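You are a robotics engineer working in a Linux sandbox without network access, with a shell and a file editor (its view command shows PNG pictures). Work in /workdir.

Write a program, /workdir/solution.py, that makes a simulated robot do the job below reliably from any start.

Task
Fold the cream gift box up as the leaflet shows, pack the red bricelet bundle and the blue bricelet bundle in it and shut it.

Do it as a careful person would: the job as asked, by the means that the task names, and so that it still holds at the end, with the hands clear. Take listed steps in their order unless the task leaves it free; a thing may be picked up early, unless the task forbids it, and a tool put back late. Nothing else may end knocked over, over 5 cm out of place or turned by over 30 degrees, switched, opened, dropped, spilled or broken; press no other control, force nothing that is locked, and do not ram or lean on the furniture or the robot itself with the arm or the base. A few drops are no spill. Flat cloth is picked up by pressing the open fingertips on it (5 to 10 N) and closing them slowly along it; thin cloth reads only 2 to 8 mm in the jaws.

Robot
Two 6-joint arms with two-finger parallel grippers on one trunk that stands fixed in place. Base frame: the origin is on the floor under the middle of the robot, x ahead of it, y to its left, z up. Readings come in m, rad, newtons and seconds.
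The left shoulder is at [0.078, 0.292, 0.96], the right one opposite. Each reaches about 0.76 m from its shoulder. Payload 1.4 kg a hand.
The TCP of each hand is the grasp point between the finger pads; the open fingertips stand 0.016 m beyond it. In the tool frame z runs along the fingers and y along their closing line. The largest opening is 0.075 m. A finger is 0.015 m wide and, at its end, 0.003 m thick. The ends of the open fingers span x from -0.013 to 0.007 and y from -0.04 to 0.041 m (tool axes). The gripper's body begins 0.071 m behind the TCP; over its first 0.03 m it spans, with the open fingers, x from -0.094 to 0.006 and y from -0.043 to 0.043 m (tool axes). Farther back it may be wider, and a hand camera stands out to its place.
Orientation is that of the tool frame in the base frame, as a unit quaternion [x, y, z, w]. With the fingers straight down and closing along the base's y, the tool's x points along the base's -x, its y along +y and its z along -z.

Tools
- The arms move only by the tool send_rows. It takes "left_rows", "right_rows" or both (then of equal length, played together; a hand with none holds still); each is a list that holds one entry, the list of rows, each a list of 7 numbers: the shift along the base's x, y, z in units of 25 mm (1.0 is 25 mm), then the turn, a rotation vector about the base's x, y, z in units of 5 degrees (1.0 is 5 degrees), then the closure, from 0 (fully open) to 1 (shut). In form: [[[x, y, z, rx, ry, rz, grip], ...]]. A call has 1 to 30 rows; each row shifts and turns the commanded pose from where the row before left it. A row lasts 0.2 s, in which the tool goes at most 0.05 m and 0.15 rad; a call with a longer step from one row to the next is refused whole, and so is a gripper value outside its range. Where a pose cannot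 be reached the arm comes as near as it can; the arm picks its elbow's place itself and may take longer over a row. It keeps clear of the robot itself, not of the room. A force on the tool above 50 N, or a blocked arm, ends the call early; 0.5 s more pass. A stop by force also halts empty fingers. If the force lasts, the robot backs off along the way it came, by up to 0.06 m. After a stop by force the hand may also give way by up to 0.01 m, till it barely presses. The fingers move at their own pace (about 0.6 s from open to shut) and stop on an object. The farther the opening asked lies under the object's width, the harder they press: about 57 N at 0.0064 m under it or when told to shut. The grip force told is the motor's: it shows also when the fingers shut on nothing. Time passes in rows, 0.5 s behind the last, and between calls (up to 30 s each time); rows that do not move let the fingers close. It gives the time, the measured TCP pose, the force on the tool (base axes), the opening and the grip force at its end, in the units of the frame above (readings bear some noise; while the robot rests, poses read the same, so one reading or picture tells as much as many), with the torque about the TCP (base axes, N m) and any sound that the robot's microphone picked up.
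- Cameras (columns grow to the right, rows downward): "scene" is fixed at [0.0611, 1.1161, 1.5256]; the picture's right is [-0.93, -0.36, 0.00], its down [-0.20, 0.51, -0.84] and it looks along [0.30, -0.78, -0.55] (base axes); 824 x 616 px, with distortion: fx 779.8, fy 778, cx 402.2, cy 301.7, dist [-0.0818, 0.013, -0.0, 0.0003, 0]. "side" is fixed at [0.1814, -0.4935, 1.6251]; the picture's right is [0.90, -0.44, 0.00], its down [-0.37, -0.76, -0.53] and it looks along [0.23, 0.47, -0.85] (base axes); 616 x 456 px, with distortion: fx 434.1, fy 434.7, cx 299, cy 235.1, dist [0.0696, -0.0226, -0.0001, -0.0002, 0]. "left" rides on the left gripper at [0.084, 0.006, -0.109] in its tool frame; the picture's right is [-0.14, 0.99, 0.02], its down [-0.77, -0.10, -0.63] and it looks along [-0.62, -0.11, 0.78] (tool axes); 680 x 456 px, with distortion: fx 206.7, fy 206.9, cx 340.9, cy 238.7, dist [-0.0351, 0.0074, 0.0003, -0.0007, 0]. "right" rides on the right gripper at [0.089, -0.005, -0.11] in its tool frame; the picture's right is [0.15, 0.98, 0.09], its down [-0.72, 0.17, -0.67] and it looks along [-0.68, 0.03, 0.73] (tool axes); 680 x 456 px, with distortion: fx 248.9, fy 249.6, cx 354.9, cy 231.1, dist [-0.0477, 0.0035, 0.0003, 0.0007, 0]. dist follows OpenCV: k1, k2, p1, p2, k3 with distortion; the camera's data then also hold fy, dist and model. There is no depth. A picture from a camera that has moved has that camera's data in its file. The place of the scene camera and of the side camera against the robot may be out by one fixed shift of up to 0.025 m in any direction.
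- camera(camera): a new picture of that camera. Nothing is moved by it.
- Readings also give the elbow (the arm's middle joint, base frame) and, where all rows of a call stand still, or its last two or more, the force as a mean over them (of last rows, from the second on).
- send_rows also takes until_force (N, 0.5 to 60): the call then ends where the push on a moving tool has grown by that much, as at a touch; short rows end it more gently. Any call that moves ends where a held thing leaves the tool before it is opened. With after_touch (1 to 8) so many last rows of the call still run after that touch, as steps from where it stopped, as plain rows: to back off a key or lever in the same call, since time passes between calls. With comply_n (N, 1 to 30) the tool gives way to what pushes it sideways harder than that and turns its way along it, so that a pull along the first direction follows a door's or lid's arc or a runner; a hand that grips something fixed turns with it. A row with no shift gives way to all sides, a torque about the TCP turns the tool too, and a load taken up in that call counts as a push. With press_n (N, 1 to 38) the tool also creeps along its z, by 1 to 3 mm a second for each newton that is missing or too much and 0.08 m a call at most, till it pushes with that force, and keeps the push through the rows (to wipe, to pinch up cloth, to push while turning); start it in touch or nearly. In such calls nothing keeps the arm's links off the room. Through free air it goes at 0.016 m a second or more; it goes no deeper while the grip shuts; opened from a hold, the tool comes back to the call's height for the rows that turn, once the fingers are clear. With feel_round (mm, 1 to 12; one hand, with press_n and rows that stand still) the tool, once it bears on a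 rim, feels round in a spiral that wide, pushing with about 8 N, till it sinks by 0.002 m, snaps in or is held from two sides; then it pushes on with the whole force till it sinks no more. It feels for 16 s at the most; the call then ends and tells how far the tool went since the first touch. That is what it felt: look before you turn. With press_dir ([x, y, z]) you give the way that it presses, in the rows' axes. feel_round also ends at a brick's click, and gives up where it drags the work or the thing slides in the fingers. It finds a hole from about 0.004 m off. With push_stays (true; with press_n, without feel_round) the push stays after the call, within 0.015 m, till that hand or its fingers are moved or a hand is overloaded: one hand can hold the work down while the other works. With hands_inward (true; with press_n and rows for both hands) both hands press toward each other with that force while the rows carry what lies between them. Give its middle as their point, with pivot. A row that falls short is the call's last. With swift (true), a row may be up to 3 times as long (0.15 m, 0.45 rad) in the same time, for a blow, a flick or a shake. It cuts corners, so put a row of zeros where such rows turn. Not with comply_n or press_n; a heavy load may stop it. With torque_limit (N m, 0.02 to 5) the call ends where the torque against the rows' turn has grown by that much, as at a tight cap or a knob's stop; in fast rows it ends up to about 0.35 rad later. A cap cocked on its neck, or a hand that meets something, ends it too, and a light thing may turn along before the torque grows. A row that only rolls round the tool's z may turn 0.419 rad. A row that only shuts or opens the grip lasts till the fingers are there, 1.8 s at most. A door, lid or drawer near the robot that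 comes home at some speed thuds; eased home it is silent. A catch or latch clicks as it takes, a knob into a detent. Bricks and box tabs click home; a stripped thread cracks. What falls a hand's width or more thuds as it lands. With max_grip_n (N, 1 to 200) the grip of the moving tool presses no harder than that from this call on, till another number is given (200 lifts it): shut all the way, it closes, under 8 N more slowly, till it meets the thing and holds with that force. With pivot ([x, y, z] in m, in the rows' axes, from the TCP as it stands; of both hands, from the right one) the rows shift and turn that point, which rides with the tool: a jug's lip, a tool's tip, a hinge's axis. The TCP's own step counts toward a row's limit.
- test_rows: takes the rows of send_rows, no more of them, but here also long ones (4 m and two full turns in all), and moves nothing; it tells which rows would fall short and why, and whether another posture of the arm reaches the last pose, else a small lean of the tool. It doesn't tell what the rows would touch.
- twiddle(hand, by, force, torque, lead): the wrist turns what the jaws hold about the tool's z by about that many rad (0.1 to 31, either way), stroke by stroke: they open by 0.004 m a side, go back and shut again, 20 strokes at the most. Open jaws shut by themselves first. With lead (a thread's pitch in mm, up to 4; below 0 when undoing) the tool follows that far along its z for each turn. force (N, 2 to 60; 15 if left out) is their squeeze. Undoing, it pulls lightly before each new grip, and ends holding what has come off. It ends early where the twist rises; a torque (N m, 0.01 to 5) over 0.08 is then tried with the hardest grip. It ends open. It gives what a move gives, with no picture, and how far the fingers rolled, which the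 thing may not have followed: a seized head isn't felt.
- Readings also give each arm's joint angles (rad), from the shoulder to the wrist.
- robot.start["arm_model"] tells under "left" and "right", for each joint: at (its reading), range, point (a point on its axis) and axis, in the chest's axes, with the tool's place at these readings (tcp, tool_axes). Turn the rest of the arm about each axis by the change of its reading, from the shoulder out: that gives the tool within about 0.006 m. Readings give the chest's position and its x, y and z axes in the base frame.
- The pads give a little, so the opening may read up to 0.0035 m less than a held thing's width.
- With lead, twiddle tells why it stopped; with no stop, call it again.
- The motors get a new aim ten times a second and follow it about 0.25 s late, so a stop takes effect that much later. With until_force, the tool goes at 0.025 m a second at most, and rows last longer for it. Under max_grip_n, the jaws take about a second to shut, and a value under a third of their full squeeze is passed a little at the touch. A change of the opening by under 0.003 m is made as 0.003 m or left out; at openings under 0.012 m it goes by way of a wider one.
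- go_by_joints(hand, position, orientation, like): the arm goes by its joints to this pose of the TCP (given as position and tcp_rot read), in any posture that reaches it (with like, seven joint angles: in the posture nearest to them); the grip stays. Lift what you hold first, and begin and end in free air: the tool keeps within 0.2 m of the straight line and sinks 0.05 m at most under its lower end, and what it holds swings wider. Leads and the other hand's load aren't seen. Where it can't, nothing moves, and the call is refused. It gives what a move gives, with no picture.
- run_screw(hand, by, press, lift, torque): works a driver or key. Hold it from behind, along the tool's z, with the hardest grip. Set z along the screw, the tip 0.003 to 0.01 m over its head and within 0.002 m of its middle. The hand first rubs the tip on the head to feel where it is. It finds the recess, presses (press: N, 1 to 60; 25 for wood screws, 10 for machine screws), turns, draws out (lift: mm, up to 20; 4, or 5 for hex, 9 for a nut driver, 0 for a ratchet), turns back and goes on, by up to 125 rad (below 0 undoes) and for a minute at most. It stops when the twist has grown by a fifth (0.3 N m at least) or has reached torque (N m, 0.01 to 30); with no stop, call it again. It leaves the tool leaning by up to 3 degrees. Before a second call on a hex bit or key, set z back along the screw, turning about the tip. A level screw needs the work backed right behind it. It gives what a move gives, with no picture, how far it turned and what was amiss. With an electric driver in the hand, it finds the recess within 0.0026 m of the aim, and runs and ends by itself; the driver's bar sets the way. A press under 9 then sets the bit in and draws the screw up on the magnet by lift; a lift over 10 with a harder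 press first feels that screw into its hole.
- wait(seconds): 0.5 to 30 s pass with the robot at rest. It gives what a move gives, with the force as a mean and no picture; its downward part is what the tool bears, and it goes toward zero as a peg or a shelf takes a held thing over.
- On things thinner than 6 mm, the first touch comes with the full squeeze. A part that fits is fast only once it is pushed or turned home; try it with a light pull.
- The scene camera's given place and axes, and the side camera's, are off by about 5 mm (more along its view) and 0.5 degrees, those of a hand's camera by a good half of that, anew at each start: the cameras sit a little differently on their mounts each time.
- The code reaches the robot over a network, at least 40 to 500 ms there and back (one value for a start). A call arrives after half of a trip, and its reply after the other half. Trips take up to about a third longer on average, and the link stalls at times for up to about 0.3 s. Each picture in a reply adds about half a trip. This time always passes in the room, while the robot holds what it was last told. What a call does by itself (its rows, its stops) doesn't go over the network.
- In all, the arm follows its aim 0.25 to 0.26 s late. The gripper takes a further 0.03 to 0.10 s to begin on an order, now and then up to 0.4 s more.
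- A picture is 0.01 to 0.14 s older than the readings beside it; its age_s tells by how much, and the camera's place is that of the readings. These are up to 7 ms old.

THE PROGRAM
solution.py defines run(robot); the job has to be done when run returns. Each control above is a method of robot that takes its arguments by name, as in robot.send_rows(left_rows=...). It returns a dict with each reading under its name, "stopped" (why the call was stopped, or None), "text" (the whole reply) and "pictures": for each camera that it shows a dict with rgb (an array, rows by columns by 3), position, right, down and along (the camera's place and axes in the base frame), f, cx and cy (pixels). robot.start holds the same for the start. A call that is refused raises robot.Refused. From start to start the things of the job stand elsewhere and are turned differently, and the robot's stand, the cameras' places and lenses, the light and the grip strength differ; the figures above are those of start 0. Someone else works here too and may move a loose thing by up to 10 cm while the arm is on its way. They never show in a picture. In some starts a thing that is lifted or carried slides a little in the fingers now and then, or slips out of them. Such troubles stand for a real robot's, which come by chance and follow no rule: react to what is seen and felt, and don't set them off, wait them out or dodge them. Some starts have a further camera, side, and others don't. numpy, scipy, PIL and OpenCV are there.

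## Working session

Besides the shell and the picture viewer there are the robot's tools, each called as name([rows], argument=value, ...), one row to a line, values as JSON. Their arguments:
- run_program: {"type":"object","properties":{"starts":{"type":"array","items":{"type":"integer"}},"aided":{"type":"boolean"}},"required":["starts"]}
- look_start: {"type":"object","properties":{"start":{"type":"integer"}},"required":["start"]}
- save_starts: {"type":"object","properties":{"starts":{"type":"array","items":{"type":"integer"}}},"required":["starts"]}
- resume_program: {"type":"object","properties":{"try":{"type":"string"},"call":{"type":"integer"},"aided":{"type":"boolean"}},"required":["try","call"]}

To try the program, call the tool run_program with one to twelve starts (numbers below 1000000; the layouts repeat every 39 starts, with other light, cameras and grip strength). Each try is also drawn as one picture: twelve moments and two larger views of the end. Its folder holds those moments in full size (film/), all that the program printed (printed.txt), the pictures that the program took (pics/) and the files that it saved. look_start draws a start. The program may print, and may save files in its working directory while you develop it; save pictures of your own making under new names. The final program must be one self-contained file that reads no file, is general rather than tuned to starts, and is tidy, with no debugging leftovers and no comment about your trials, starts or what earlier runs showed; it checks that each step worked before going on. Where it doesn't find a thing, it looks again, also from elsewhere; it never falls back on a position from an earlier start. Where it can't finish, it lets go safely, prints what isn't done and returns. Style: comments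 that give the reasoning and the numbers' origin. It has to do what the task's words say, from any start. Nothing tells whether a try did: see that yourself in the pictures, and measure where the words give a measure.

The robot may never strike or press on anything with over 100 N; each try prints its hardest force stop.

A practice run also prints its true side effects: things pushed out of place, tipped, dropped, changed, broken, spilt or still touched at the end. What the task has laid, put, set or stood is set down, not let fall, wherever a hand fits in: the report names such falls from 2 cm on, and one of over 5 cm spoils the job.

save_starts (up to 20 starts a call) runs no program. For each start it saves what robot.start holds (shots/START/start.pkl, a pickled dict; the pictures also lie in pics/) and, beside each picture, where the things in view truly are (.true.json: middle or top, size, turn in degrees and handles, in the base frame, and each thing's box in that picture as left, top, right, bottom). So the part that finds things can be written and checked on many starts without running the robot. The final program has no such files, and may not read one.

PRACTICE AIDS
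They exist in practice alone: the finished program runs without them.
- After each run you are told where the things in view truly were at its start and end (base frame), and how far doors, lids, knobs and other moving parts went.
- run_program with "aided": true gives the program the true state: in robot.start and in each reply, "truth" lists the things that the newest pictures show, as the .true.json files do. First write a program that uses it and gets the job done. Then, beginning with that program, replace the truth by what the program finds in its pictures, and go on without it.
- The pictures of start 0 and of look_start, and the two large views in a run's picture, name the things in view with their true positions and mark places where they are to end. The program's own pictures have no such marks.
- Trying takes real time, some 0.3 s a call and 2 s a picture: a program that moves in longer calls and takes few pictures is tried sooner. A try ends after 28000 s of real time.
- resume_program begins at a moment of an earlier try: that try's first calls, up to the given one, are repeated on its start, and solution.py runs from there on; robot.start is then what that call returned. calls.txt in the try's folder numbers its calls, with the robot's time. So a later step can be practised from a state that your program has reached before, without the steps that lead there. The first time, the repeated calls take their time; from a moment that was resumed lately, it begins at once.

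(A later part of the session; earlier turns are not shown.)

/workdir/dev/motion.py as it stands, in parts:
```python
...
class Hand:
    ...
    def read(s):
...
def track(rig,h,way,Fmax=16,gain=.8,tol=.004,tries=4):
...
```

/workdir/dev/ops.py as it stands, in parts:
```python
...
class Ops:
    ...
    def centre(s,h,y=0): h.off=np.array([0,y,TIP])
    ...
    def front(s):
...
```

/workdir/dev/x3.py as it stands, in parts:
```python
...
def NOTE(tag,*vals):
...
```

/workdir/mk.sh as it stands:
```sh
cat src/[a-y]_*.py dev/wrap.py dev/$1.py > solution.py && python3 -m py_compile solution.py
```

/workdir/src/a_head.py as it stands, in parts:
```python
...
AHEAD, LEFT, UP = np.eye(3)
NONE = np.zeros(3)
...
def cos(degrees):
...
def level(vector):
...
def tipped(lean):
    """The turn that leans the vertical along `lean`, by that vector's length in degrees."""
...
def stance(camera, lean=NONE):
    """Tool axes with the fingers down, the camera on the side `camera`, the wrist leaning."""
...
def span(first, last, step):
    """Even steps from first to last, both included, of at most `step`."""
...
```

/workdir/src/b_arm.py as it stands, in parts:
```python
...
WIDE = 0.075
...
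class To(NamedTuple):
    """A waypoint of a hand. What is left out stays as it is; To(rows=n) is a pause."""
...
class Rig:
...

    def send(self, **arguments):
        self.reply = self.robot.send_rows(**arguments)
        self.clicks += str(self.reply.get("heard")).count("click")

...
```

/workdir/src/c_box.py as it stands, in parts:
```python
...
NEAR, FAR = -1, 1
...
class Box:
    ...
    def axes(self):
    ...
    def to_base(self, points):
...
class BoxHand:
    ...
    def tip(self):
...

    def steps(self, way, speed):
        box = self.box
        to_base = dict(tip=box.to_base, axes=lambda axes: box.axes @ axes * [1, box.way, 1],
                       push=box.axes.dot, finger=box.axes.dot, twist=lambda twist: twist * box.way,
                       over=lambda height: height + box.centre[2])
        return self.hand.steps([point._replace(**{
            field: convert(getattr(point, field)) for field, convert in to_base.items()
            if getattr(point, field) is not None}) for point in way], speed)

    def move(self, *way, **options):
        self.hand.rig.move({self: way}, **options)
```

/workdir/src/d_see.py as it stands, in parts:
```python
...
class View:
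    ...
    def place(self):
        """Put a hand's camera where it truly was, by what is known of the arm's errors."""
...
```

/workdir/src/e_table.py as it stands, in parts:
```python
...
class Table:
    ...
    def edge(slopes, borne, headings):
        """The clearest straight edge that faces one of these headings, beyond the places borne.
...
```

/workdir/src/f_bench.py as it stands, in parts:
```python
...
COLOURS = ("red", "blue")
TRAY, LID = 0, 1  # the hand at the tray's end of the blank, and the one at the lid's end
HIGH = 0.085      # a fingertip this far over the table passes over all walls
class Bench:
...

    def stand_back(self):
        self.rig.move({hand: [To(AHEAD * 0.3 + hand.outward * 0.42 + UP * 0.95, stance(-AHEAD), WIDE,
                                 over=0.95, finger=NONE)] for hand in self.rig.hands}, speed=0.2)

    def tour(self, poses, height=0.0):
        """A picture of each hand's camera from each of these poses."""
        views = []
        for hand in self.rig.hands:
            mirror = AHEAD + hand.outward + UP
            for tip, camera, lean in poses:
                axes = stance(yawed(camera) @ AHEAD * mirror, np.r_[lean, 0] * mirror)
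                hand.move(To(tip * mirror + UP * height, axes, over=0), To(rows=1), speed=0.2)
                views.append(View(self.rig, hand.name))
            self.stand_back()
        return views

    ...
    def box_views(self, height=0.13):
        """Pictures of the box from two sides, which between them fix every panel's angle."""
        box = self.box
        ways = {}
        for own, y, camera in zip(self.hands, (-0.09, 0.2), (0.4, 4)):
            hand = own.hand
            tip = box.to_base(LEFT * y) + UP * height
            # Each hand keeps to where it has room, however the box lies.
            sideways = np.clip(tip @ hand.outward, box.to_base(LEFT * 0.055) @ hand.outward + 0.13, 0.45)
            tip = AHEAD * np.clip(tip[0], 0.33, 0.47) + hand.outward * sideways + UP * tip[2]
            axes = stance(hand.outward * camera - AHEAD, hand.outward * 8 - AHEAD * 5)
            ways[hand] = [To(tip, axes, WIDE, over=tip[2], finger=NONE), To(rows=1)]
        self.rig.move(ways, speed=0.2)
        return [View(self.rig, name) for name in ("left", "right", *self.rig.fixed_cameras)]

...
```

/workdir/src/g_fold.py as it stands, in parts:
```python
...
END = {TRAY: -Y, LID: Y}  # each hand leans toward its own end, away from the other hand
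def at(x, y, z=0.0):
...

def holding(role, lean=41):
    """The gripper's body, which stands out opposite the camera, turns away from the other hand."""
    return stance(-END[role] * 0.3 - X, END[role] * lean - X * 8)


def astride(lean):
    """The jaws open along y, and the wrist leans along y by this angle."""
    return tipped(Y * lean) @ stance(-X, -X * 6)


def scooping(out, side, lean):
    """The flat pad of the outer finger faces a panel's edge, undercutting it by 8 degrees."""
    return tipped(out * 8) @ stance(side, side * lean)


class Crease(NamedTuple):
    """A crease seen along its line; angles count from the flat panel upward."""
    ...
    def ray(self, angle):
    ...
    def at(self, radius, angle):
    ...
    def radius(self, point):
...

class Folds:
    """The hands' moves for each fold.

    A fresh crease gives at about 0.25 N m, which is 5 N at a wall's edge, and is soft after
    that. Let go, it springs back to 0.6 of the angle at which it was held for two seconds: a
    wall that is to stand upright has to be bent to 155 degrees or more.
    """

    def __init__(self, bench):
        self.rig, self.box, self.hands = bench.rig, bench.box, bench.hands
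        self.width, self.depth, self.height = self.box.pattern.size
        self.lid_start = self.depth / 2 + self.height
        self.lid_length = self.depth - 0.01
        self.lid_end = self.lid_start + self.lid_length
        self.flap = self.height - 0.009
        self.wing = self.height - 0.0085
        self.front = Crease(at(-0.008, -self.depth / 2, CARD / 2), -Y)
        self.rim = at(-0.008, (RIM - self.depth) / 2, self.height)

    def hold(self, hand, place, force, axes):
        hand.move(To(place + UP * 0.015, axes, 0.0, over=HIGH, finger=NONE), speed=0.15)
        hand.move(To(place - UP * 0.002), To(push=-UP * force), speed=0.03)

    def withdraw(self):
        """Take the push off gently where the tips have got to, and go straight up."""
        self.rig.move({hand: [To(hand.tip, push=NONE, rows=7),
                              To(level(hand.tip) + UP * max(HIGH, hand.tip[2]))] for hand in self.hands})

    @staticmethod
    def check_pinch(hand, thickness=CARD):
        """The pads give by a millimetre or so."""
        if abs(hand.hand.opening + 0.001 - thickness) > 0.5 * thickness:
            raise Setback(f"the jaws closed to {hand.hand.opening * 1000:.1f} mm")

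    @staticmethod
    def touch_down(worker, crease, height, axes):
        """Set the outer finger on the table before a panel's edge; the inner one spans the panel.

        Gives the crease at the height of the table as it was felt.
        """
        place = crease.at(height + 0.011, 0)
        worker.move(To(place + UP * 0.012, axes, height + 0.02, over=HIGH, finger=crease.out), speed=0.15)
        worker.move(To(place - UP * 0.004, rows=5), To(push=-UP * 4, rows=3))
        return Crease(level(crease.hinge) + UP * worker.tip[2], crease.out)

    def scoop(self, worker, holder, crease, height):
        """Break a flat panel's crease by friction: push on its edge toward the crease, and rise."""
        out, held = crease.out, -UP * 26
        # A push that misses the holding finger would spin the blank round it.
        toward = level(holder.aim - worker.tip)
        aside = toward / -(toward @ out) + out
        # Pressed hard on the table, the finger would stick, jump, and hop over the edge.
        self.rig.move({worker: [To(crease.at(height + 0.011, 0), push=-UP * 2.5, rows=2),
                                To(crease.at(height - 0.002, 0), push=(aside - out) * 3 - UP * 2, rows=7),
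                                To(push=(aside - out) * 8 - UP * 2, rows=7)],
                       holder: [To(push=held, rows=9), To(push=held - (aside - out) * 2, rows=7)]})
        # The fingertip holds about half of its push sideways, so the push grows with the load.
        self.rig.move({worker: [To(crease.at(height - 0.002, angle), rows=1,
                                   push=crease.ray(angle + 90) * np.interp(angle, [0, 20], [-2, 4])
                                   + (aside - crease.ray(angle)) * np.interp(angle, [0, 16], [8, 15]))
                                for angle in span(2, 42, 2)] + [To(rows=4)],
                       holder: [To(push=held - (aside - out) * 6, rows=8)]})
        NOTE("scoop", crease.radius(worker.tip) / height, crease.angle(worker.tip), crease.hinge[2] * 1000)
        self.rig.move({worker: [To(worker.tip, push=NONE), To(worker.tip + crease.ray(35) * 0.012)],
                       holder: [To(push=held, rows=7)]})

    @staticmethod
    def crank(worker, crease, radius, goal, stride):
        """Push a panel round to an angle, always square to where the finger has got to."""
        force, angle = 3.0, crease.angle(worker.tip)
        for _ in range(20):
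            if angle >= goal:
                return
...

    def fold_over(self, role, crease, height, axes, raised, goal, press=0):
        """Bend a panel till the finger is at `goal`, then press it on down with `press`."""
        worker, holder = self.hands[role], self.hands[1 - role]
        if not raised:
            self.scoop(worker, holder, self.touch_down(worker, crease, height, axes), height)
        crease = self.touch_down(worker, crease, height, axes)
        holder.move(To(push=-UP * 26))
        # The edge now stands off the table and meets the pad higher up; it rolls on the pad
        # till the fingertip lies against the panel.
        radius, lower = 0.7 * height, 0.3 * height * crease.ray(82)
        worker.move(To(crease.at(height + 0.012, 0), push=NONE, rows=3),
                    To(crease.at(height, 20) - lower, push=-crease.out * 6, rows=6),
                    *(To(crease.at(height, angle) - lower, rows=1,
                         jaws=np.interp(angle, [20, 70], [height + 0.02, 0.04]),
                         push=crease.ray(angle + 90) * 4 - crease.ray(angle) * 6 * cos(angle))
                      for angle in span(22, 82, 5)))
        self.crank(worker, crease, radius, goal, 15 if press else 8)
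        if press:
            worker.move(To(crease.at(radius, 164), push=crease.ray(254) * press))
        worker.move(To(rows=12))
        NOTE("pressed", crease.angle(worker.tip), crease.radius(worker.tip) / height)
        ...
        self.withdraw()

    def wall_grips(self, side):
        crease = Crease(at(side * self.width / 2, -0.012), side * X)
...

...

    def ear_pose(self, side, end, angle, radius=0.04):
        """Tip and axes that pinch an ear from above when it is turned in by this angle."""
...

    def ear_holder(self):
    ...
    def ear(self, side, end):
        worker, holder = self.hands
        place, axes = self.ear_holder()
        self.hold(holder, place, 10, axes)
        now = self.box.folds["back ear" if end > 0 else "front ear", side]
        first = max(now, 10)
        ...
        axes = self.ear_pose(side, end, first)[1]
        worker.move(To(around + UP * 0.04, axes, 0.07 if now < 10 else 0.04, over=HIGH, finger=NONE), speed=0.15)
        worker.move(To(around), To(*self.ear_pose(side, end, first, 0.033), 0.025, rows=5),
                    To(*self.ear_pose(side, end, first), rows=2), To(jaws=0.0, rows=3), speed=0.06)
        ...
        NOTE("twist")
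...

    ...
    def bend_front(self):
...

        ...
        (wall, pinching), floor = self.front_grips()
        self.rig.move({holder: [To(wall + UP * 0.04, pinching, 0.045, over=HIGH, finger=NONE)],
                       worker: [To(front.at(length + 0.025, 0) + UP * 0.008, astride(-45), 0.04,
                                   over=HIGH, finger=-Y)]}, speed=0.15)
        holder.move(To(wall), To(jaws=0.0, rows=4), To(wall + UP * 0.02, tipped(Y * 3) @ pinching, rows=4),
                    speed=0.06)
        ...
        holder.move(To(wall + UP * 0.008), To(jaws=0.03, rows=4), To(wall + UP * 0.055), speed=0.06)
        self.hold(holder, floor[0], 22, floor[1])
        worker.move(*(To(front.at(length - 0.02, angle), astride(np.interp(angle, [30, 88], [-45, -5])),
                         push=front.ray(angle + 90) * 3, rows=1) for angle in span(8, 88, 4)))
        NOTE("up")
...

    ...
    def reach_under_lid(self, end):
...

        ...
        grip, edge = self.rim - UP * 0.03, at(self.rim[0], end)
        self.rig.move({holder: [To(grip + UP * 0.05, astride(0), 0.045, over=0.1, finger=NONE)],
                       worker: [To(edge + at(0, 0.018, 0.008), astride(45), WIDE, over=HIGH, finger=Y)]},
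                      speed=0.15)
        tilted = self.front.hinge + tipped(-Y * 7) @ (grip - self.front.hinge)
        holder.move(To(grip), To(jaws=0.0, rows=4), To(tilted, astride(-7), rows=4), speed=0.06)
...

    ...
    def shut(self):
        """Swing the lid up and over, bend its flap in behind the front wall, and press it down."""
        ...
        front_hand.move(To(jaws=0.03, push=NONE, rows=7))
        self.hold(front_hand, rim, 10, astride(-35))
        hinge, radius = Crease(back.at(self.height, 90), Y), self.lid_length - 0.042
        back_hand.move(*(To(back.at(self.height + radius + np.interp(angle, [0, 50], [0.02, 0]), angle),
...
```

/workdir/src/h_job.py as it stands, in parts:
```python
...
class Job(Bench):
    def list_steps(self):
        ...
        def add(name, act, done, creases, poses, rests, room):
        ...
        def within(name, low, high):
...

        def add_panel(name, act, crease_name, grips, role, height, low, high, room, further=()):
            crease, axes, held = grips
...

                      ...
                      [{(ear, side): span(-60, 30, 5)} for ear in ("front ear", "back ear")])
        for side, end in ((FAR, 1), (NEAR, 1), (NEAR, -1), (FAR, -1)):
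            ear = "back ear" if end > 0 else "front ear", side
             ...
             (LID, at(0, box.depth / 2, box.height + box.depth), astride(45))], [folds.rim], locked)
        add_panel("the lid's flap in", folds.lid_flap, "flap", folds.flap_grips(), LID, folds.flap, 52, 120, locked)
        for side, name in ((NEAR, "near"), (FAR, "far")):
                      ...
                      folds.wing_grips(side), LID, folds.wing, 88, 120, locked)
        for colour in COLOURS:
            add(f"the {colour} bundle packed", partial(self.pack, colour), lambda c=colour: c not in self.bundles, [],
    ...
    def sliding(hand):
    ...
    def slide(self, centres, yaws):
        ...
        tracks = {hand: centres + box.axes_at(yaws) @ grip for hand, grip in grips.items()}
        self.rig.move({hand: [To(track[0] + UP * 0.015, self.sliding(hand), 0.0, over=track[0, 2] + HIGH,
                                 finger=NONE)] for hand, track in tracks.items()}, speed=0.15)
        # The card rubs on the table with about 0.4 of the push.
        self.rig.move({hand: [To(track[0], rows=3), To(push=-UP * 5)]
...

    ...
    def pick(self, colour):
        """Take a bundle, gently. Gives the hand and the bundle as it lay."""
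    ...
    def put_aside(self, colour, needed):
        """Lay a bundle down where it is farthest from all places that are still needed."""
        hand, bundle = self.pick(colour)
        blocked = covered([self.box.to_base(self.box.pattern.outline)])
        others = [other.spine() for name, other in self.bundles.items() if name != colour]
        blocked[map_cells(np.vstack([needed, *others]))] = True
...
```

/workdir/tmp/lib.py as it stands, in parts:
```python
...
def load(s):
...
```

```bash
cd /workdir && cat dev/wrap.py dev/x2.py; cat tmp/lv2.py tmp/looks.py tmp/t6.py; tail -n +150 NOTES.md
```

```text
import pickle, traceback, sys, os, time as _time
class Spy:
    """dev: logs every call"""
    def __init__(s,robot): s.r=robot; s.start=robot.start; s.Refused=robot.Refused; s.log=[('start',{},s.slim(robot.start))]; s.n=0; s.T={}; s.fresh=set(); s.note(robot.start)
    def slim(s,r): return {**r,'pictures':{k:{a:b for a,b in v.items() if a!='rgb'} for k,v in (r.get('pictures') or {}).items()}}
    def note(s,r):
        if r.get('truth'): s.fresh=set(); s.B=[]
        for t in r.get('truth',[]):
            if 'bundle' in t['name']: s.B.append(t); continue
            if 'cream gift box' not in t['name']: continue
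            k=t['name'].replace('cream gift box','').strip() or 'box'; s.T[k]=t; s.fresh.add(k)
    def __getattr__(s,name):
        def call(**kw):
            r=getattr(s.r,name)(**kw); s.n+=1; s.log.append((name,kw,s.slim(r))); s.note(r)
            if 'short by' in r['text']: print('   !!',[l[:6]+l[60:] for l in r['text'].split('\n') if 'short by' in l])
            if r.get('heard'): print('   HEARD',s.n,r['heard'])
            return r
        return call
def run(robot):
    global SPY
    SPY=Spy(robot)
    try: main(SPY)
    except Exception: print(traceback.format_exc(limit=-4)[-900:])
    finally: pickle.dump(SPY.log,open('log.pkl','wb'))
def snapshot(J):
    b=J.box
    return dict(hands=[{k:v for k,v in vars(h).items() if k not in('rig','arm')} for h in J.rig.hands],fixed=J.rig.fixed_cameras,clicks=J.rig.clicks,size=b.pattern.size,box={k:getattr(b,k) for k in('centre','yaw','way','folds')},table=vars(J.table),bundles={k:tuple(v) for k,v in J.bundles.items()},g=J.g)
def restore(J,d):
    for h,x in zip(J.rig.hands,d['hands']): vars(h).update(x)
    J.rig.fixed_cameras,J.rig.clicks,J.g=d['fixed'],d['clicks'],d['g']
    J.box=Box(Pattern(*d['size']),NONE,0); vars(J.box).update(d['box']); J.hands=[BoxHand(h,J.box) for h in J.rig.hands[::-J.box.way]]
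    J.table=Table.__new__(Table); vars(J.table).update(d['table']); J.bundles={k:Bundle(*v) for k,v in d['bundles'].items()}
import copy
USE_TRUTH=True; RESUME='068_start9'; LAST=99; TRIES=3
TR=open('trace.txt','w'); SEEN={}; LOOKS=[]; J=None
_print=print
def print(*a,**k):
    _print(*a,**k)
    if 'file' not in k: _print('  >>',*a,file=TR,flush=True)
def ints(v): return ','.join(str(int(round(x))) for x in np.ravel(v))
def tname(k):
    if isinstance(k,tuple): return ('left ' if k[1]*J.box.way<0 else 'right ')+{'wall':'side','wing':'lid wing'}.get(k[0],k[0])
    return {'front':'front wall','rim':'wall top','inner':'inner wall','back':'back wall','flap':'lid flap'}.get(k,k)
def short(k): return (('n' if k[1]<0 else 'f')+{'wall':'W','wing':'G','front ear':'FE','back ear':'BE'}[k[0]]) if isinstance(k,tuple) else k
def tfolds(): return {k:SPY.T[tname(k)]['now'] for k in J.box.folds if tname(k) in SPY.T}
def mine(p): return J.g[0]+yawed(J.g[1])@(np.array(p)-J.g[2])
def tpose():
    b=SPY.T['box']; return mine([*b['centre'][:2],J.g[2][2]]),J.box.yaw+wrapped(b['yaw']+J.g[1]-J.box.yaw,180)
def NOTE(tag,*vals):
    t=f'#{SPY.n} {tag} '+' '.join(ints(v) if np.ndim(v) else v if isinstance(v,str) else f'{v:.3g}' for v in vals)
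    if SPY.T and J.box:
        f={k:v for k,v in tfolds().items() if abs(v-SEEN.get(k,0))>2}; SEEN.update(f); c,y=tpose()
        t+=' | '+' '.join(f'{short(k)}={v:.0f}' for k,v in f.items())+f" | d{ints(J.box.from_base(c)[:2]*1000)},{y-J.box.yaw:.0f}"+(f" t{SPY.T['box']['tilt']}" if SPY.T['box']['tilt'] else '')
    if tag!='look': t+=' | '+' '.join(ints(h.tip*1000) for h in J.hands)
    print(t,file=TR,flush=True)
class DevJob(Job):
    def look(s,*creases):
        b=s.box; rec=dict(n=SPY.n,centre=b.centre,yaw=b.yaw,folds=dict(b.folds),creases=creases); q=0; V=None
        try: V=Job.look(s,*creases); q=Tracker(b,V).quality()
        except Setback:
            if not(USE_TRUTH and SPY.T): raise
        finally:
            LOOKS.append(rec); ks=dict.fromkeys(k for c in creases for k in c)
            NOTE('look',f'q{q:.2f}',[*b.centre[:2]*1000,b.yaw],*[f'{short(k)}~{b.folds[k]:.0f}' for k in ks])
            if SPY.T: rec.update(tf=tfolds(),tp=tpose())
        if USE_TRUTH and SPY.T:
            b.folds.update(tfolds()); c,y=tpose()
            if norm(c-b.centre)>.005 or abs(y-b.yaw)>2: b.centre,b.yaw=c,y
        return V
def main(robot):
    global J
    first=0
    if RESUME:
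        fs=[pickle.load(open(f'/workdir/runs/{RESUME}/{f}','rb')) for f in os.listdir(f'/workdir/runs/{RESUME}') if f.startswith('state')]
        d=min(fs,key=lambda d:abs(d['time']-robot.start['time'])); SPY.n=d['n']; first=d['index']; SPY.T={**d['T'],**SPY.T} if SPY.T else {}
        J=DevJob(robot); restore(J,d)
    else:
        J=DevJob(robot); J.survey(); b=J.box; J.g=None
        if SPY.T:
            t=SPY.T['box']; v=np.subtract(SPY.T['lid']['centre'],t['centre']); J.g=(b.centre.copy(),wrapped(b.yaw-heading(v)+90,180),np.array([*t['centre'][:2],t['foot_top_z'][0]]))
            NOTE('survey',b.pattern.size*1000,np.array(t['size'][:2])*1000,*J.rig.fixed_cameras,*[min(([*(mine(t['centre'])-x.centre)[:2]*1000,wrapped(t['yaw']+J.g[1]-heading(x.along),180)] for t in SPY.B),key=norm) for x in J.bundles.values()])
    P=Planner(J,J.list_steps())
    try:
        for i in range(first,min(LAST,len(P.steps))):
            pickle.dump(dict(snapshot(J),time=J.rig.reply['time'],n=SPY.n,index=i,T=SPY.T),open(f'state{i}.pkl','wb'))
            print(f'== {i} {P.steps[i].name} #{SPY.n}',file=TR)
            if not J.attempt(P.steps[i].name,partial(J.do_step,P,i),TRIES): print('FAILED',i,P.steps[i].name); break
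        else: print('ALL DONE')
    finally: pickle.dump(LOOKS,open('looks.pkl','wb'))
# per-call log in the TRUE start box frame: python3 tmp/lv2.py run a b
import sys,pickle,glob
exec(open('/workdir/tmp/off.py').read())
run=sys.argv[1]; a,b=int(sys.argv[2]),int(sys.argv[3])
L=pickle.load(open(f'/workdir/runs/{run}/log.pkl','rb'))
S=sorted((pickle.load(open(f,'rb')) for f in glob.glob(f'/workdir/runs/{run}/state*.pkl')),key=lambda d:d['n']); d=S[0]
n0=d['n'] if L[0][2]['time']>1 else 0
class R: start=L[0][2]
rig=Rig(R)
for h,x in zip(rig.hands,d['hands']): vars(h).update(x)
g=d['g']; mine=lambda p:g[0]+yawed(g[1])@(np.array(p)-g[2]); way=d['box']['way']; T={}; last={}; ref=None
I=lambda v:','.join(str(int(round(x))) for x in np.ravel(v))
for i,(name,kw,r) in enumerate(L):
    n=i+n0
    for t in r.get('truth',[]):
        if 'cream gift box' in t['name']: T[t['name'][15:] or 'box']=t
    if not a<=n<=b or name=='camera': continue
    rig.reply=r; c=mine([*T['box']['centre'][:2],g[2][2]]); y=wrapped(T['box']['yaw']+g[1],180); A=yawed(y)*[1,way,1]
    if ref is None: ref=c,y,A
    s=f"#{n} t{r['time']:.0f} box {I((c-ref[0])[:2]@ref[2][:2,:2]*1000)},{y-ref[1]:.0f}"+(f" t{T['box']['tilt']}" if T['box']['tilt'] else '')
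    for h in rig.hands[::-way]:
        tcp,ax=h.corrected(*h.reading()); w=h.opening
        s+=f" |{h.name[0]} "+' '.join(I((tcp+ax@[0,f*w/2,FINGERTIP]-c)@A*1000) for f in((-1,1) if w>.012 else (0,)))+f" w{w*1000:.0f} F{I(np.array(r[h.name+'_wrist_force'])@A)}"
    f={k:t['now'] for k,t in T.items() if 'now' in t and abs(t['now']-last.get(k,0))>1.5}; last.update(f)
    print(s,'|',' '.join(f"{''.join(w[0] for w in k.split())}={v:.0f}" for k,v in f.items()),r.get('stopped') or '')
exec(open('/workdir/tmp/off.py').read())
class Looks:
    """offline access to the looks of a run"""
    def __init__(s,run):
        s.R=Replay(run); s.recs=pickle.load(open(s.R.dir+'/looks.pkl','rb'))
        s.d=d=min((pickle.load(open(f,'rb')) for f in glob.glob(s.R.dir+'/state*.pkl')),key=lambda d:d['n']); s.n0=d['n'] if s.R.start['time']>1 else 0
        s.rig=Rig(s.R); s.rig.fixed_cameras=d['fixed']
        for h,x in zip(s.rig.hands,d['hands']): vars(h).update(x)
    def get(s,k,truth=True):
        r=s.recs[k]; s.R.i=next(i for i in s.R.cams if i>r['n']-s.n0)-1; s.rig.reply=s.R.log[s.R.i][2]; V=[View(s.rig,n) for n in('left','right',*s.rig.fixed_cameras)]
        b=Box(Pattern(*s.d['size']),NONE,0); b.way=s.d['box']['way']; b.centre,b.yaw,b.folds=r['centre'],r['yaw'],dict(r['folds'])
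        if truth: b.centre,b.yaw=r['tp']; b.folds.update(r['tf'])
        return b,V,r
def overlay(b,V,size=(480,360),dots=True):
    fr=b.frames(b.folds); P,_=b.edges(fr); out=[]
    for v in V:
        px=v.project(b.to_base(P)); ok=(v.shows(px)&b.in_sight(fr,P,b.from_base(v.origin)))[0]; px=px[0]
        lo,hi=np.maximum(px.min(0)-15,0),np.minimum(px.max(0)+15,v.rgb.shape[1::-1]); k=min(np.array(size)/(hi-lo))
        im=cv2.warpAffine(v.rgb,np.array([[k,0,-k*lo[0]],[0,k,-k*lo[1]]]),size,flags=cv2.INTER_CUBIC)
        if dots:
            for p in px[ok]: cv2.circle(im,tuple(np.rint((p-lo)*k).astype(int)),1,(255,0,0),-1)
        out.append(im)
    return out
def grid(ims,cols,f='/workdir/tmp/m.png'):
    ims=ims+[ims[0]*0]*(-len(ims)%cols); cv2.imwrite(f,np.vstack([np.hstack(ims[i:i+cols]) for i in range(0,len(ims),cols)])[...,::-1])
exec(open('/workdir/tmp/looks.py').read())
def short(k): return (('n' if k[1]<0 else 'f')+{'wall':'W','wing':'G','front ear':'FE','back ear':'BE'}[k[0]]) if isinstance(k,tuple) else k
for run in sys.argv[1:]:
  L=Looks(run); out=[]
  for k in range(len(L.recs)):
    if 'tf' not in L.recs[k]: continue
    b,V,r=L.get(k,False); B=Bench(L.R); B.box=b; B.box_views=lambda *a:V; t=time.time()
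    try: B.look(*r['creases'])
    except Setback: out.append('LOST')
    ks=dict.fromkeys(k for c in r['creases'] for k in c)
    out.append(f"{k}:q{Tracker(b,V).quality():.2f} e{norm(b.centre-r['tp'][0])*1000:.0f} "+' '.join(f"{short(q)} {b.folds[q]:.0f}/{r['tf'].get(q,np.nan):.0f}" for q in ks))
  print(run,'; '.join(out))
```

```bash
cd /workdir && cat dev/x3.py; cat tmp/off.py; cat runs/074_start9/trace.txt
```

```text
import copy
USE_TRUTH=True; RESUME='068_start9'; LAST=99; TRIES=3
TR=open('trace.txt','w'); SEEN={}; LOOKS=[]; J=None
_print=print
def print(*a,**k):
    _print(*a,**k)
    if 'file' not in k: _print('  >>',*a,file=TR,flush=True)
def ints(v): return ','.join(str(int(round(x))) for x in np.ravel(v))
def tname(k):
    if isinstance(k,tuple): return ('left ' if k[1]*J.box.way<0 else 'right ')+{'wall':'side','wing':'lid wing'}.get(k[0],k[0])
    return {'front':'front wall','rim':'wall top','inner':'inner wall','back':'back wall','flap':'lid flap'}.get(k,k)
def short(k): return (('n' if k[1]<0 else 'f')+{'wall':'W','wing':'G','front ear':'FE','back ear':'BE'}[k[0]]) if isinstance(k,tuple) else k
def tfolds(): return {k:SPY.T[tname(k)]['now'] for k in J.box.folds if tname(k) in SPY.T}
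def mine(p): return J.g[0]+yawed(J.g[1])@(np.array(p)-J.g[2])
def tpose():
    b=SPY.T['box']; return mine([*b['centre'][:2],J.g[2][2]]),J.box.yaw+wrapped(b['yaw']+J.g[1]-J.box.yaw,180)
def NOTE(tag,*vals):
    t=f'#{SPY.n} {tag} '+' '.join(ints(v) if np.ndim(v) else v if isinstance(v,str) else f'{v:.3g}' for v in vals)
    if SPY.T and J.box:
        f={k:v for k,v in tfolds().items() if abs(v-SEEN.get(k,0))>2}; SEEN.update(f); c,y=tpose()
        t+=' | '+' '.join(f'{short(k)}={v:.0f}' for k,v in f.items())+f" | d{ints(J.box.from_base(c)[:2]*1000)},{y-J.box.yaw:.0f}"+(f" t{SPY.T['box']['tilt']}" if SPY.T['box']['tilt'] else '')
    if tag!='look': t+=' | '+' '.join(ints(h.tip*1000) for h in J.hands)
    print(t,file=TR,flush=True)
class DevJob(Job):
    def look(s,*creases):
        b=s.box; rec=dict(n=SPY.n,centre=b.centre,yaw=b.yaw,folds=dict(b.folds),creases=creases); q=0; V=None
        try: V=Job.look(s,*creases); q=Tracker(b,V).quality()
        except Setback:
            if not(USE_TRUTH and SPY.T): raise
        finally:
            LOOKS.append(rec); ks=dict.fromkeys(k for c in creases for k in c)
            NOTE('look',f'q{q:.2f}',[*b.centre[:2]*1000,b.yaw],*[f'{short(k)}~{b.folds[k]:.0f}' for k in ks])
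            if SPY.T: rec.update(tf=tfolds(),tp=tpose())
        if USE_TRUTH and SPY.T:
            b.folds.update(tfolds()); c,y=tpose()
            if norm(c-b.centre)>.005 or abs(y-b.yaw)>2: b.centre,b.yaw=c,y
        return V
def main(robot):
    global J
    first=0
    if RESUME:
        fs=[pickle.load(open(f'/workdir/runs/{RESUME}/{f}','rb')) for f in os.listdir(f'/workdir/runs/{RESUME}') if f.startswith('state')]
        d=min(fs,key=lambda d:abs(d['time']-robot.start['time'])); SPY.n=d['n']; first=d['index']; SPY.T={**d['T'],**SPY.T} if SPY.T else {}
        J=DevJob(robot); restore(J,d)
    else:
        J=DevJob(robot); J.survey(); b=J.box; J.g=None
        if SPY.T:
            t=SPY.T['box']; v=np.subtract(SPY.T['lid']['centre'],t['centre']); J.g=(b.centre.copy(),wrapped(b.yaw-heading(v)+90,180),np.array([*t['centre'][:2],t['foot_top_z'][0]]))
            NOTE('survey',b.pattern.size*1000,np.array(t['size'][:2])*1000,*J.rig.fixed_cameras,*[min(([*(mine(t['centre'])-x.centre)[:2]*1000,wrapped(t['yaw']+J.g[1]-heading(x.along),180)] for t in SPY.B),key=norm) for x in J.bundles.values()])
    F=Folds(J); b=J.box; worker,holder=J.hands; H=b.height; c0=b.centre.copy()
    for lean,under,P in [(24,6,11),(24,6,14),(10,6,11),(10,6,14),(0,6,12)]*3:
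        b.centre,b.yaw=tpose()
        if norm(b.centre-c0)>.02: J.slide(np.linspace(b.centre,c0,7),np.linspace(b.yaw,4,7)); b.centre,b.yaw=tpose()
        crease,axes,place=F.wall_grips(NEAR); out=crease.out; axes=tipped(out*under)@stance(-Y,-Y*lean); held=-UP*26; Fr=lambda:ints(np.array(J.rig.reply['right_wrist_force'])@b.axes); w=lambda:tfolds()['wall',NEAR]
        try:
            F.hold(holder,place,26,stance(-Y*.3-X,Y*30+X*4)); crease=F.touch_down(worker,crease,H,axes)
            toward=level(holder.aim-worker.tip); aside=toward/-(toward@out)+out
            J.rig.move({worker:[To(crease.at(H+.011,0),push=-UP*2.5,rows=2),To(crease.at(H-.002,0),push=(aside-out)*3-UP*2,rows=7),To(push=(aside-out)*8-UP*2,rows=7)],holder:[To(rows=9),To(push=held-(aside-out)*5,rows=7)]})
            A=[]
            for a in range(3,40,3):
                p=np.interp(a,[4,22],[8,P]); f=Fr(); d=norm(tpose()[0]-b.centre)*1000; z=(worker.tip-crease.at(H,w()))[2]*1000
                J.rig.move({worker:[To(crease.at(H-.002,a),push=crease.ray(a+90)*np.interp(a,[0,20],[-2,4])+(aside-crease.ray(a))*p,rows=2)],holder:[To(push=held-(aside-out)*(p-3),rows=2)]}); A.append(f'{z:.1f}>{w():.0f}')
                if w()>=16 or (worker.tip-crease.at(H,0))@out<-.03: break
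            print(lean,under,P,*A[:1],*A[-4:],f'a{a} F{f} d{d:.0f}',file=TR); F.withdraw()
        except Setback as e: print(e,file=TR); J.rig.free_hands(.87)
"""offline helpers"""
import sys,glob,time,pickle,json; sys.path.insert(0,'/workdir/tmp')
from lib import load
for f in sorted(glob.glob('/workdir/src/[a-y]_*.py')): exec(compile(open(f).read(),f,'exec'))
np.set_printoptions(precision=1,suppress=True,linewidth=200)
def truthpose(T):
    b=T['box']; c=np.array(b['centre'][:2]); k=next(k for k in('lid flap','lid','back wall','front wall') if k in T); v=(np.array(T[k]['centre'][:2])-c)*(-1 if k=='front wall' else 1)
    H=np.mean([2*np.linalg.norm(np.subtract(T[q]['centre'],T[q]['pivot'])) for q in('left side','right side','front wall','back wall') if q in T])
    return np.array([*c,b['foot_top_z'][0]]),np.degrees(np.arctan2(v[1],v[0]))-90,np.array([b['size'][0],b['size'][1],H])
class Still:
    def __init__(s,st): s.start=st
    def camera(s,camera): return s.start
class Replay:
    """plays back a logged run; motion calls just advance"""
    Refused=RuntimeError
    def __init__(s,run):
        s.dir=glob.glob(f'/workdir/runs/{run}')[0]; s.log=pickle.load(open(s.dir+'/log.pkl','rb')); s.start=s.log[0][2]; s.i=0
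        s.cams=[i for i,e in enumerate(s.log) if e[0]=='camera']
        fs=sorted((f for f in glob.glob(s.dir+'/pics/*.png')),key=lambda f:int(f.split('/')[-1].split('_')[0])); s.files=dict(zip(s.cams,fs[-len(s.cams):]))
    def send_rows(s,**k):
        if s.i+1<len(s.log) and s.log[s.i+1][0]!='camera': s.i+=1
        return s.log[s.i][2]
    def camera(s,camera):
        s.i=next(i for i in s.cams if i>s.i); r=dict(s.log[s.i][2]); r['pictures']={camera:dict(r['pictures'][camera],rgb=cv2.imread(s.files[s.i])[...,::-1])}; return r
== 0 the near side wall up #67
#73 scoop 1.99 133 -1.74 |  | d5,-2,1 | -7,10,73 32,26,-12
#81 pressed -179 0.721 |  | d5,-3,1 | -39,-27,-3 35,25,-12
#87 look q0.34 415,-25,6 nW~0 nFE~-5 nBE~0 |  | d0,0,0
  >> the near side wall up: not yet as it should be
#91 look q0.33 415,-25,6 nW~0 nFE~-5 nBE~0 |  | d0,0,0
#97 scoop 0.765 33.9 -1.67 | nW=23 | d6,-3,2 | -108,-20,20 35,27,-12
#110 pressed 167 1.12 | nW=161 nFE=-77 nBE=-77 | d16,-5,4 | -20,-8,11 45,25,-12
#116 look q0.37 431,-29,10 nW~94 nFE~-40 nBE~-45 | nW=92 nFE=-41 nBE=-41 | d1,0,0
== 1 the far side wall up #116
#122 grip 48.5 |  | d1,0,0 | 50,-375,-1 0,206,131
#124 above 48.5 |  | d1,0,0 | -102,-534,17 0,206,131
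#125 down 48.5 |  | d1,0,0 | -103,-533,2 0,206,131
#131 look q0.35 431,-28,10 |  | d1,0,-0
#138 look q0.30 392,-236,4 |  | d1,1,-0
#144 scoop 0.838 35.3 -4.66 | fW=32 | d1,0,-0 | 111,-10,20 -39,29,-13
#157 pressed 165 0.838 | fW=161 fFE=-78 fBE=-78 | d1,-1,-0 | 34,-10,6 -43,28,-13
#163 look q0.31 395,-240,4 fW~96 fFE~-40 fBE~-45 | fW=93 fFE=-42 fBE=-42 | d0,2,-0
== 2 a back ear in #163
#169 twist  | fW=91 fBE=156 | d8,-2,3 | 67,49,31 -3,217,-4
#175 look q0.34 403,-242,7 fBE~87 | fBE=89 | d0,1,-0
== 3 a back ear in #175
#181 twist  | nW=90 nBE=164 | d0,1,-0 | -66,45,33 -2,220,-3
#187 look q0.33 402,-242,7 nBE~0 | nBE=93 | d1,2,-0
== 4 a front ear in #187
#193 twist  | back=-6 lid=4 nFE=166 | d1,1,-0 t1 | -64,-34,33 -2,218,-4
#199 look q0.33 402,-244,7 nFE~93 | back=-1 lid=1 nFE=94 | d1,2,0
== 5 a front ear in #199
#205 twist  | fFE=164 | d1,2,0 | 66,-39,33 -3,218,-3
#211 look q0.34 402,-242,7 fFE~90 | fFE=93 | d1,1,0
== 6 the front wall up #211
#218 look q0.37 404,-36,4 |  | d0,1,-1
#225 look q0.37 403,-6,2 |  | d0,2,-0
#227 tilt 2 | nW=88 | d-2,-1,-0 t4 | -9,-218,9 -77,9,51
#232 up  | front=89 rim=7 inner=6 | d-2,-1,1 | -6,-76,92 -5,33,-3
#234 over  | front=78 rim=94 inner=11 nW=90 | d-2,-1,-0 | -6,-61,46 -4,32,-2
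#240 look q0.40 403,-4,2 front~46 rim~30 inner~0 | front=49 rim=52 inner=1 | d-2,-3,-1
== 7 the inner wall's tabs home #240
#244 up  | front=89 | d-2,-3,-1 | -10,-87,41 -5,32,-3
#245 over  | rim=95 inner=7 | d-2,-3,-1 | -10,-84,41 -5,32,-3
#248 tuck 17.7 | rim=83 inner=82 nFE=91 | d-2,-3,-1 | -12,-84,13 -5,32,-3
#249 rock 9 | rim=69 inner=111 fFE=90 | d-2,-4,-1 | -10,-83,16 -5,32,-3
#250 rock 8.5 | rim=72 inner=108 | d-1,-5,-0 | -10,-83,15 -4,31,-2
#251 light 9 |  | d-1,-5,-0 | -10,-83,15 -4,31,-2
#252 light 9.2 |  | d-1,-5,-0 | -11,-83,12 -4,31,-2
  >>    HEARD 253 click, click
#253 slip 9.5 | rim=80 inner=100 | d-1,-5,-0 | -14,-84,5 -4,31,-3
#255 open  |  | d-1,-5,-0 | -6,-84,77 -4,31,-2
#260 look q0.43 401,-3,2 front~82 rim~90 inner~105 |  | d1,-6,1
== 8 the back wall up #260
#262 tilt 8.5 |  | d1,-6,0 t6 | -9,-87,20 -12,352,8
#264 under  | back=4 lid=4 | d2,-9,0 | -10,-88,17 -11,309,9
#265 pinch 2 | back=9 lid=9 flap=26 | d2,-9,0 | -10,-88,18 -8,288,63
#266 arc  | back=85 lid=6 flap=-48 | d1,1,1 t3 | -9,-80,18 -9,85,226
#267 arc  | back=4 lid=0 flap=40 | d2,1,0 t1 | -9,-82,18 -9,305,28
#274 look q0.46 401,-21,1 back~3 lid~9 flap~12 | back=10 flap=18 | d1,0,-0
== 9 the lid's flap in #274
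  >>    !! ['right ow 9 (row 9: the arm would meet the other arm; short by 0.017 m and 0.035 rad)']
  >> the lid's flap in: a move ended early (out of room)
#283 look q0.46 401,-19,2 flap~20 |  | d1,-1,-0
  >>    !! ['right ow 8 (row 8: the arm would meet the other arm; short by 0.004 m and 0.0 rad)']
  >> the lid's flap in: a move ended early (out of room)
#292 look q0.47 401,-19,2 flap~20 |  | d1,-1,-1
  >>    !! ['right ow 9 (row 9: the arm would meet the other arm; short by 0.028 m and 0.052 rad)']
  >> the lid's flap in: a move ended early (out of room)
  >> FAILED 9 the lid's flap in
```

```bash
cd /workdir && python3 - <<'E'
import re
def sub(f,a,b,n=1):
    s=open(f).read(); assert s.count(a)>=1,(f,a); assert n!=1 or s.count(a)==1,(f,a,s.count(a)); open(f,'w').write(s.replace(a,b))
open('tmp/ed.py','w').write('''def sub(f,a,b,n=1):
    f='/workdir/'+f; s=open(f).read(); assert s.count(a)>=1,(f,a); assert n!=1 or s.count(a)==1,(f,a,s.count(a)); open(f,'w').write(s.replace(a,b))
def between(f,a,b,new):
    """replace from the start of a up to (not including) b"""
    f='/workdir/'+f; s=open(f).read(); assert s.count(a)==1,(f,a,s.count(a)); i=s.index(a); j=s.index(b,i+len(a)) if b else len(s); open(f,'w').write(s[:i]+new+s[j:])
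''')
exec(open('tmp/ed.py').read())
G='src/g_fold.py'
between(G,'def holding(','def astride(','''def holding(role, lean=41, inward=8):
    """The gripper's body, which stands out opposite the camera, turns away from the other hand."""
    return stance(-END[role] * 0.3 - X, END[role] * lean - X * inward)


''')
sub(G,'''undercutting it by 8 degrees."""
    return tipped(out * 8)''','''undercutting it by 6 degrees."""
    return tipped(out * 6)''')
between(G,'    def hold(self','    def withdraw','''    def approach(self, goals):
        """Bring the hands over all walls to these waypoints."""
        self.rig.deploy({own.hand: own.to_base(goal._replace(over=goal.over or HIGH))
                         for own, goal in goals.items()})

    @staticmethod
    def above(place, axes):
        """The shut fingers, ready to press on a place."""
        return To(place + UP * 0.015, axes, 0.0, finger=NONE)

    @staticmethod
    def hold(hand, place, force):
        hand.move(To(place - UP * 0.002), To(push=-UP * force), speed=0.03)

''')
between(G,'''    @staticmethod
    def touch_down''','''    @staticmethod
    def crank''','''    @staticmethod
    def before_edge(crease, height, axes):
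        """The outer finger before a panel's edge, while the inner one spans the panel."""
        return To(crease.at(height + 0.011, 0) + UP * 0.012, axes, height + 0.02, over=HIGH, finger=crease.out)

    @staticmethod
    def touch_down(worker, crease):
        """Set the finger on the table. Gives the crease at the table's height as it was felt."""
        worker.move(To(worker.aim - UP * 0.016, rows=5), To(push=-UP * 4, rows=3))
        return Crease(level(crease.hinge) + UP * worker.tip[2], crease.out)

    def scoop(self, worker, holder, crease, height):
        """Break a flat panel's crease by friction: push on its edge toward the crease, and rise."""
        out, held = crease.out, -UP * 26
        # A push that misses the holding finger would spin the blank round it.
        toward = level(holder.aim - worker.tip)
        aside = toward / -(toward @ out) + out
        # Pressed hard on the table, the finger would stick, jump, and hop over the edge.
        self.rig.move({worker: [To(crease.at(height + 0.011, 0), push=-UP * 2.5, rows=2),
                                To(crease.at(height - 0.002, 0), push=(aside - out) * 3 - UP * 2, rows=7),
                                To(push=(aside - out) * 8 - UP * 2, rows=7)],
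                       holder: [To(rows=9), To(push=held - (aside - out) * 5, rows=7)]})
        # The push grows with the crease's load. The edge is lost if the blank gives way, so the
        # holding finger answers all of it but the 3 N that the table's friction takes.
        angles = span(1.5, 42, 1.5)
        pushes = np.interp(angles, [4, 22], [8, 12])
        self.rig.move({worker: [To(crease.at(height - 0.002, angle), rows=1,
                                   push=crease.ray(angle + 90) * np.interp(angle, [0, 20], [-2, 4])
                                   + (aside - crease.ray(angle)) * push)
                                for angle, push in zip(angles, pushes)] + [To(rows=2)],
                       holder: [To(push=held - (aside - out) * (push - 3), rows=1) for push in pushes]})
        reached = crease.angle(worker.tip)
        NOTE("scoop", crease.radius(worker.tip) / height, reached, crease.hinge[2] * 1000)
        self.rig.move({worker: [To(worker.tip, push=NONE, rows=8), To(worker.tip + crease.ray(35) * 0.012)],
                       holder: [To(push=held, rows=8)]})

''')
between(G,'    def fold_over(','        # The edge now stands','''    def fold_over(self, job, goal, press=0):
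        """Bend a panel till the finger is at `goal`, then press it on down with `press`."""
        worker, holder = self.hands[job.role], self.hands[1 - job.role]
        crease, height = job.crease, job.height
        ready = self.before_edge(crease, height, job.axes)
        self.approach({worker: ready, holder: self.above(job.held, job.holding)})
        self.hold(holder, job.held, 26)
        if self.box.folds[job.name] < 10:
            self.scoop(worker, holder, self.touch_down(worker, crease), height)
            worker.move(ready, speed=0.15)
        crease = self.touch_down(worker, crease)
''')
sub(G,'''        worker.move(To(crease.at(height + 0.012, 0), push=NONE, rows=3),
                    To(crease.at(height, 20) - lower, push=-crease.out * 6, rows=6),
                    *(To(crease.at(height, angle) - lower, rows=1,
                         jaws=np.interp(angle, [20, 70], [height + 0.02, 0.04]),
                         push=crease.ray(angle + 90) * 4 - crease.ray(angle) * 6 * cos(angle))
                      for angle in span(22, 82, 5)))
''','''        self.rig.move({worker: [To(crease.at(height + 0.012, 0), push=NONE, rows=3),
                                To(crease.at(height, 20) - lower, push=-crease.out * 6, rows=6)]
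                       + [To(crease.at(height, angle) - lower, rows=1,
                             jaws=np.interp(angle, [20, 70], [height + 0.02, 0.04]),
                             push=crease.ray(angle + 90) * 4 - crease.ray(angle) * 6 * cos(angle))
                          for angle in span(22, 82, 5)],
                       holder: [To(rows=3), To(push=crease.out * 4 - UP * 26, rows=6)]})
''')
between(G,'    def wall_grips(','    def ear_pose(','''    def side_job(self, name, role, hinge, height, held):
        """The hands cross when the far panel is folded, so the holding one has to lean more."""
        side = name[1]
        return PanelJob(name, role, Crease(hinge, side * X), height, scooping(side * X, END[role], 24),
                        held, holding(1 - role) if side == FAR else holding(1 - role, 30, -4))

    def wall_job(self, side):
        return self.side_job(("wall", side), TRAY, at(side * self.width / 2, -0.012), self.height,
                             at(-side * (self.width / 2 - 0.035), 0.02))

    def wing_job(self, side):
        return self.side_job(("wing", side), LID, at(side * (self.width / 2 - 0.0044), self.lid_end - 0.06),
                             self.height - 0.0085, at(-side * (self.width / 2 - 0.04), self.lid_end - 0.085))

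    def flap_job(self):
        return PanelJob("flap", LID, Crease(at(0, self.lid_end), Y), self.flap, scooping(Y, -X, 8),
                        at(0, self.lid_start + 0.06), astride(-28))

''')
sub(G,'''class Folds:''','''class PanelJob(NamedTuple):
    """A panel that lies flat on the table, and how the hands stand to fold it."""
    name: object
    role: int              # the hand that folds it
    crease: Crease
    height: float          # from the crease to the panel's edge
    axes: np.ndarray
    held: np.ndarray       # where the other hand holds the blank down
    holding: np.ndarray


class Folds:''')
sub(G,'''        self.wing = self.height - 0.0085
''','')
sub(G,'''        place, axes = self.ear_holder()
        self.hold(holder, place, 10, axes)
''','')
sub(G,'''        worker.move(To(around + UP * 0.04, axes, 0.07 if now < 10 else 0.04, over=HIGH, finger=NONE), speed=0.15)
''','''        self.approach({worker: To(around + UP * 0.04, axes, 0.07 if now < 10 else 0.04, finger=NONE),
                       holder: self.above(*self.ear_holder())})
        self.hold(holder, self.ear_holder()[0], 18)
''')
sub(G,'''        self.rig.move({holder: [To(wall + UP * 0.04, pinching, 0.045, over=HIGH, finger=NONE)],
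                       worker: [To(front.at(length + 0.025, 0) + UP * 0.008, astride(-45), 0.04,
                                   over=HIGH, finger=-Y)]}, speed=0.15)
''','''        self.approach({holder: To(wall + UP * 0.04, pinching, 0.045, finger=NONE),
                       worker: To(front.at(length + 0.025, 0) + UP * 0.008, astride(-45), 0.04, finger=-Y)})
''')
sub(G,'''        self.hold(holder, floor[0], 22, floor[1])
        worker.move(*(To(front.at(length''','''        self.approach({holder: self.above(*floor)})
        self.hold(holder, floor[0], 22)
        worker.move(*(To(front.at(length''')
sub(G,'''        self.hold(holder, floor[0], 22, floor[1])
        worker.move(To(front.at(self.height + 0.01, 10), astride(-48), 0.07, over=0.11, finger=-Y), speed=0.15)
''','''        self.approach({holder: self.above(*floor),
                       worker: To(front.at(self.height + 0.01, 10), astride(-48), 0.07, over=0.11, finger=-Y)})
        self.hold(holder, floor[0], 22)
''')
sub(G,'''        self.rig.move({holder: [To(grip + UP * 0.05, astride(0), 0.045, over=0.1, finger=NONE)],
                       worker: [To(edge + at(0, 0.018, 0.008), astride(45), WIDE, over=HIGH, finger=Y)]},
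                      speed=0.15)
''','''        self.approach({holder: To(grip + UP * 0.05, astride(0), 0.045, over=0.1, finger=NONE),
                       worker: To(edge + at(0, 0.018, 0.008), astride(45), WIDE, finger=Y)})
''')
sub(G,'''        self.hold(front_hand, rim, 10, astride(-35))
''','''        self.approach({front_hand: self.above(rim, astride(-35))})
        self.hold(front_hand, rim, 10)
''')
C='src/c_box.py'
between(C,'    def steps(self, way, speed):','    def move(self','''    def to_base(self, point):
        box = self.box
        converters = dict(tip=box.to_base, axes=lambda axes: box.axes @ axes * [1, box.way, 1],
                          push=box.axes.dot, finger=box.axes.dot, twist=lambda twist: twist * box.way,
                          over=lambda height: height + box.centre[2])
        return point._replace(**{field: convert(getattr(point, field))
                                 for field, convert in converters.items() if getattr(point, field) is not None})

    def steps(self, way, speed):
        return self.hand.steps(map(self.to_base, way), speed)

''')
sub('src/b_arm.py','''    def send(self, **arguments):''','''    def deploy(self, goals):
        """Send each hand to a waypoint; the one that goes farther outward first, to make room."""
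        for hand in sorted(goals, key=lambda hand: (hand.aim - goals[hand].tip) @ hand.outward):
            hand.move(goals[hand], speed=0.18)

    def send(self, **arguments):''')
F='src/f_bench.py'
between(F,'    def stand_back(','    def tour(','''    def stand_back(self, but=None):
        self.rig.deploy({hand: To(AHEAD * 0.3 + hand.outward * 0.42 + UP * 0.95, stance(-AHEAD), WIDE,
                                  over=0.95, finger=NONE) for hand in self.rig.hands if hand is not but})

''')
sub(F,'''            ways[hand] = [To(tip, axes, WIDE, over=tip[2], finger=NONE), To(rows=1)]
        self.rig.move(ways, speed=0.2)
''','''            goals[hand] = To(tip, axes, WIDE, over=tip[2], finger=NONE)
        self.rig.deploy(goals)
        self.rig.move({hand: [To(rows=1)] for hand in goals})
''')
sub(F,'        ways = {}\n','        goals = {}\n')
H='src/h_job.py'
between(H,'        def add_panel(','        for side, end in','''        def add_panel(name, job, bend, low, high, room, further=()):
            crease = job.crease
            add(name, partial(folds.fold_over, job, *bend), within(job.name, low, high),
                [{job.name: span(0, 120, 2)}, *further],
                [(job.role, crease.at(job.height, 0), job.axes), (1 - job.role, job.held, job.holding)],
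                [job.held, crease.at(job.height + 0.02, 0)], room)

        for side, name in ((NEAR, "near"), (FAR, "far")):
            # From 135 degrees on the ears lie on the blank and have to be bent back: hence 21 N.
            add_panel(f"the {name} side wall up", folds.wall_job(side), (135, 21), 84, 120, flat,
                      [{(ear, side): span(-60, 30, 5)} for ear in ("front ear", "back ear")])
''')
between(H,'''        add_panel("the lid's flap in"''','        for colour in COLOURS:','''        # The flap is left springy, at some 65 degrees: its friction is what keeps the lid shut.
        add_panel("the lid's flap in", folds.flap_job(), (95, 0), 52, 120, locked)
        for side, name in ((NEAR, "near"), (FAR, "far")):
            add_panel(f"the lid's {name} wing in", folds.wing_job(side), (135, 9), 88, 120, locked)
''')
sub(H,'''        self.rig.move({hand: [To(track[0] + UP * 0.015, self.sliding(hand), 0.0, over=track[0, 2] + HIGH,
                                 finger=NONE)] for hand, track in tracks.items()}, speed=0.15)
''','''        self.rig.deploy({hand: To(track[0] + UP * 0.015, self.sliding(hand), 0.0, over=track[0, 2] + HIGH,
                                  finger=NONE) for hand, track in tracks.items()})
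''')
sub(H,'''        hand, bundle = self.pick(colour)
        side = FAR''','''        hand, bundle = self.pick(colour)
        self.stand_back(but=hand)
        side = FAR''')
E
sh mk.sh x2
```

```text
(no output)
```

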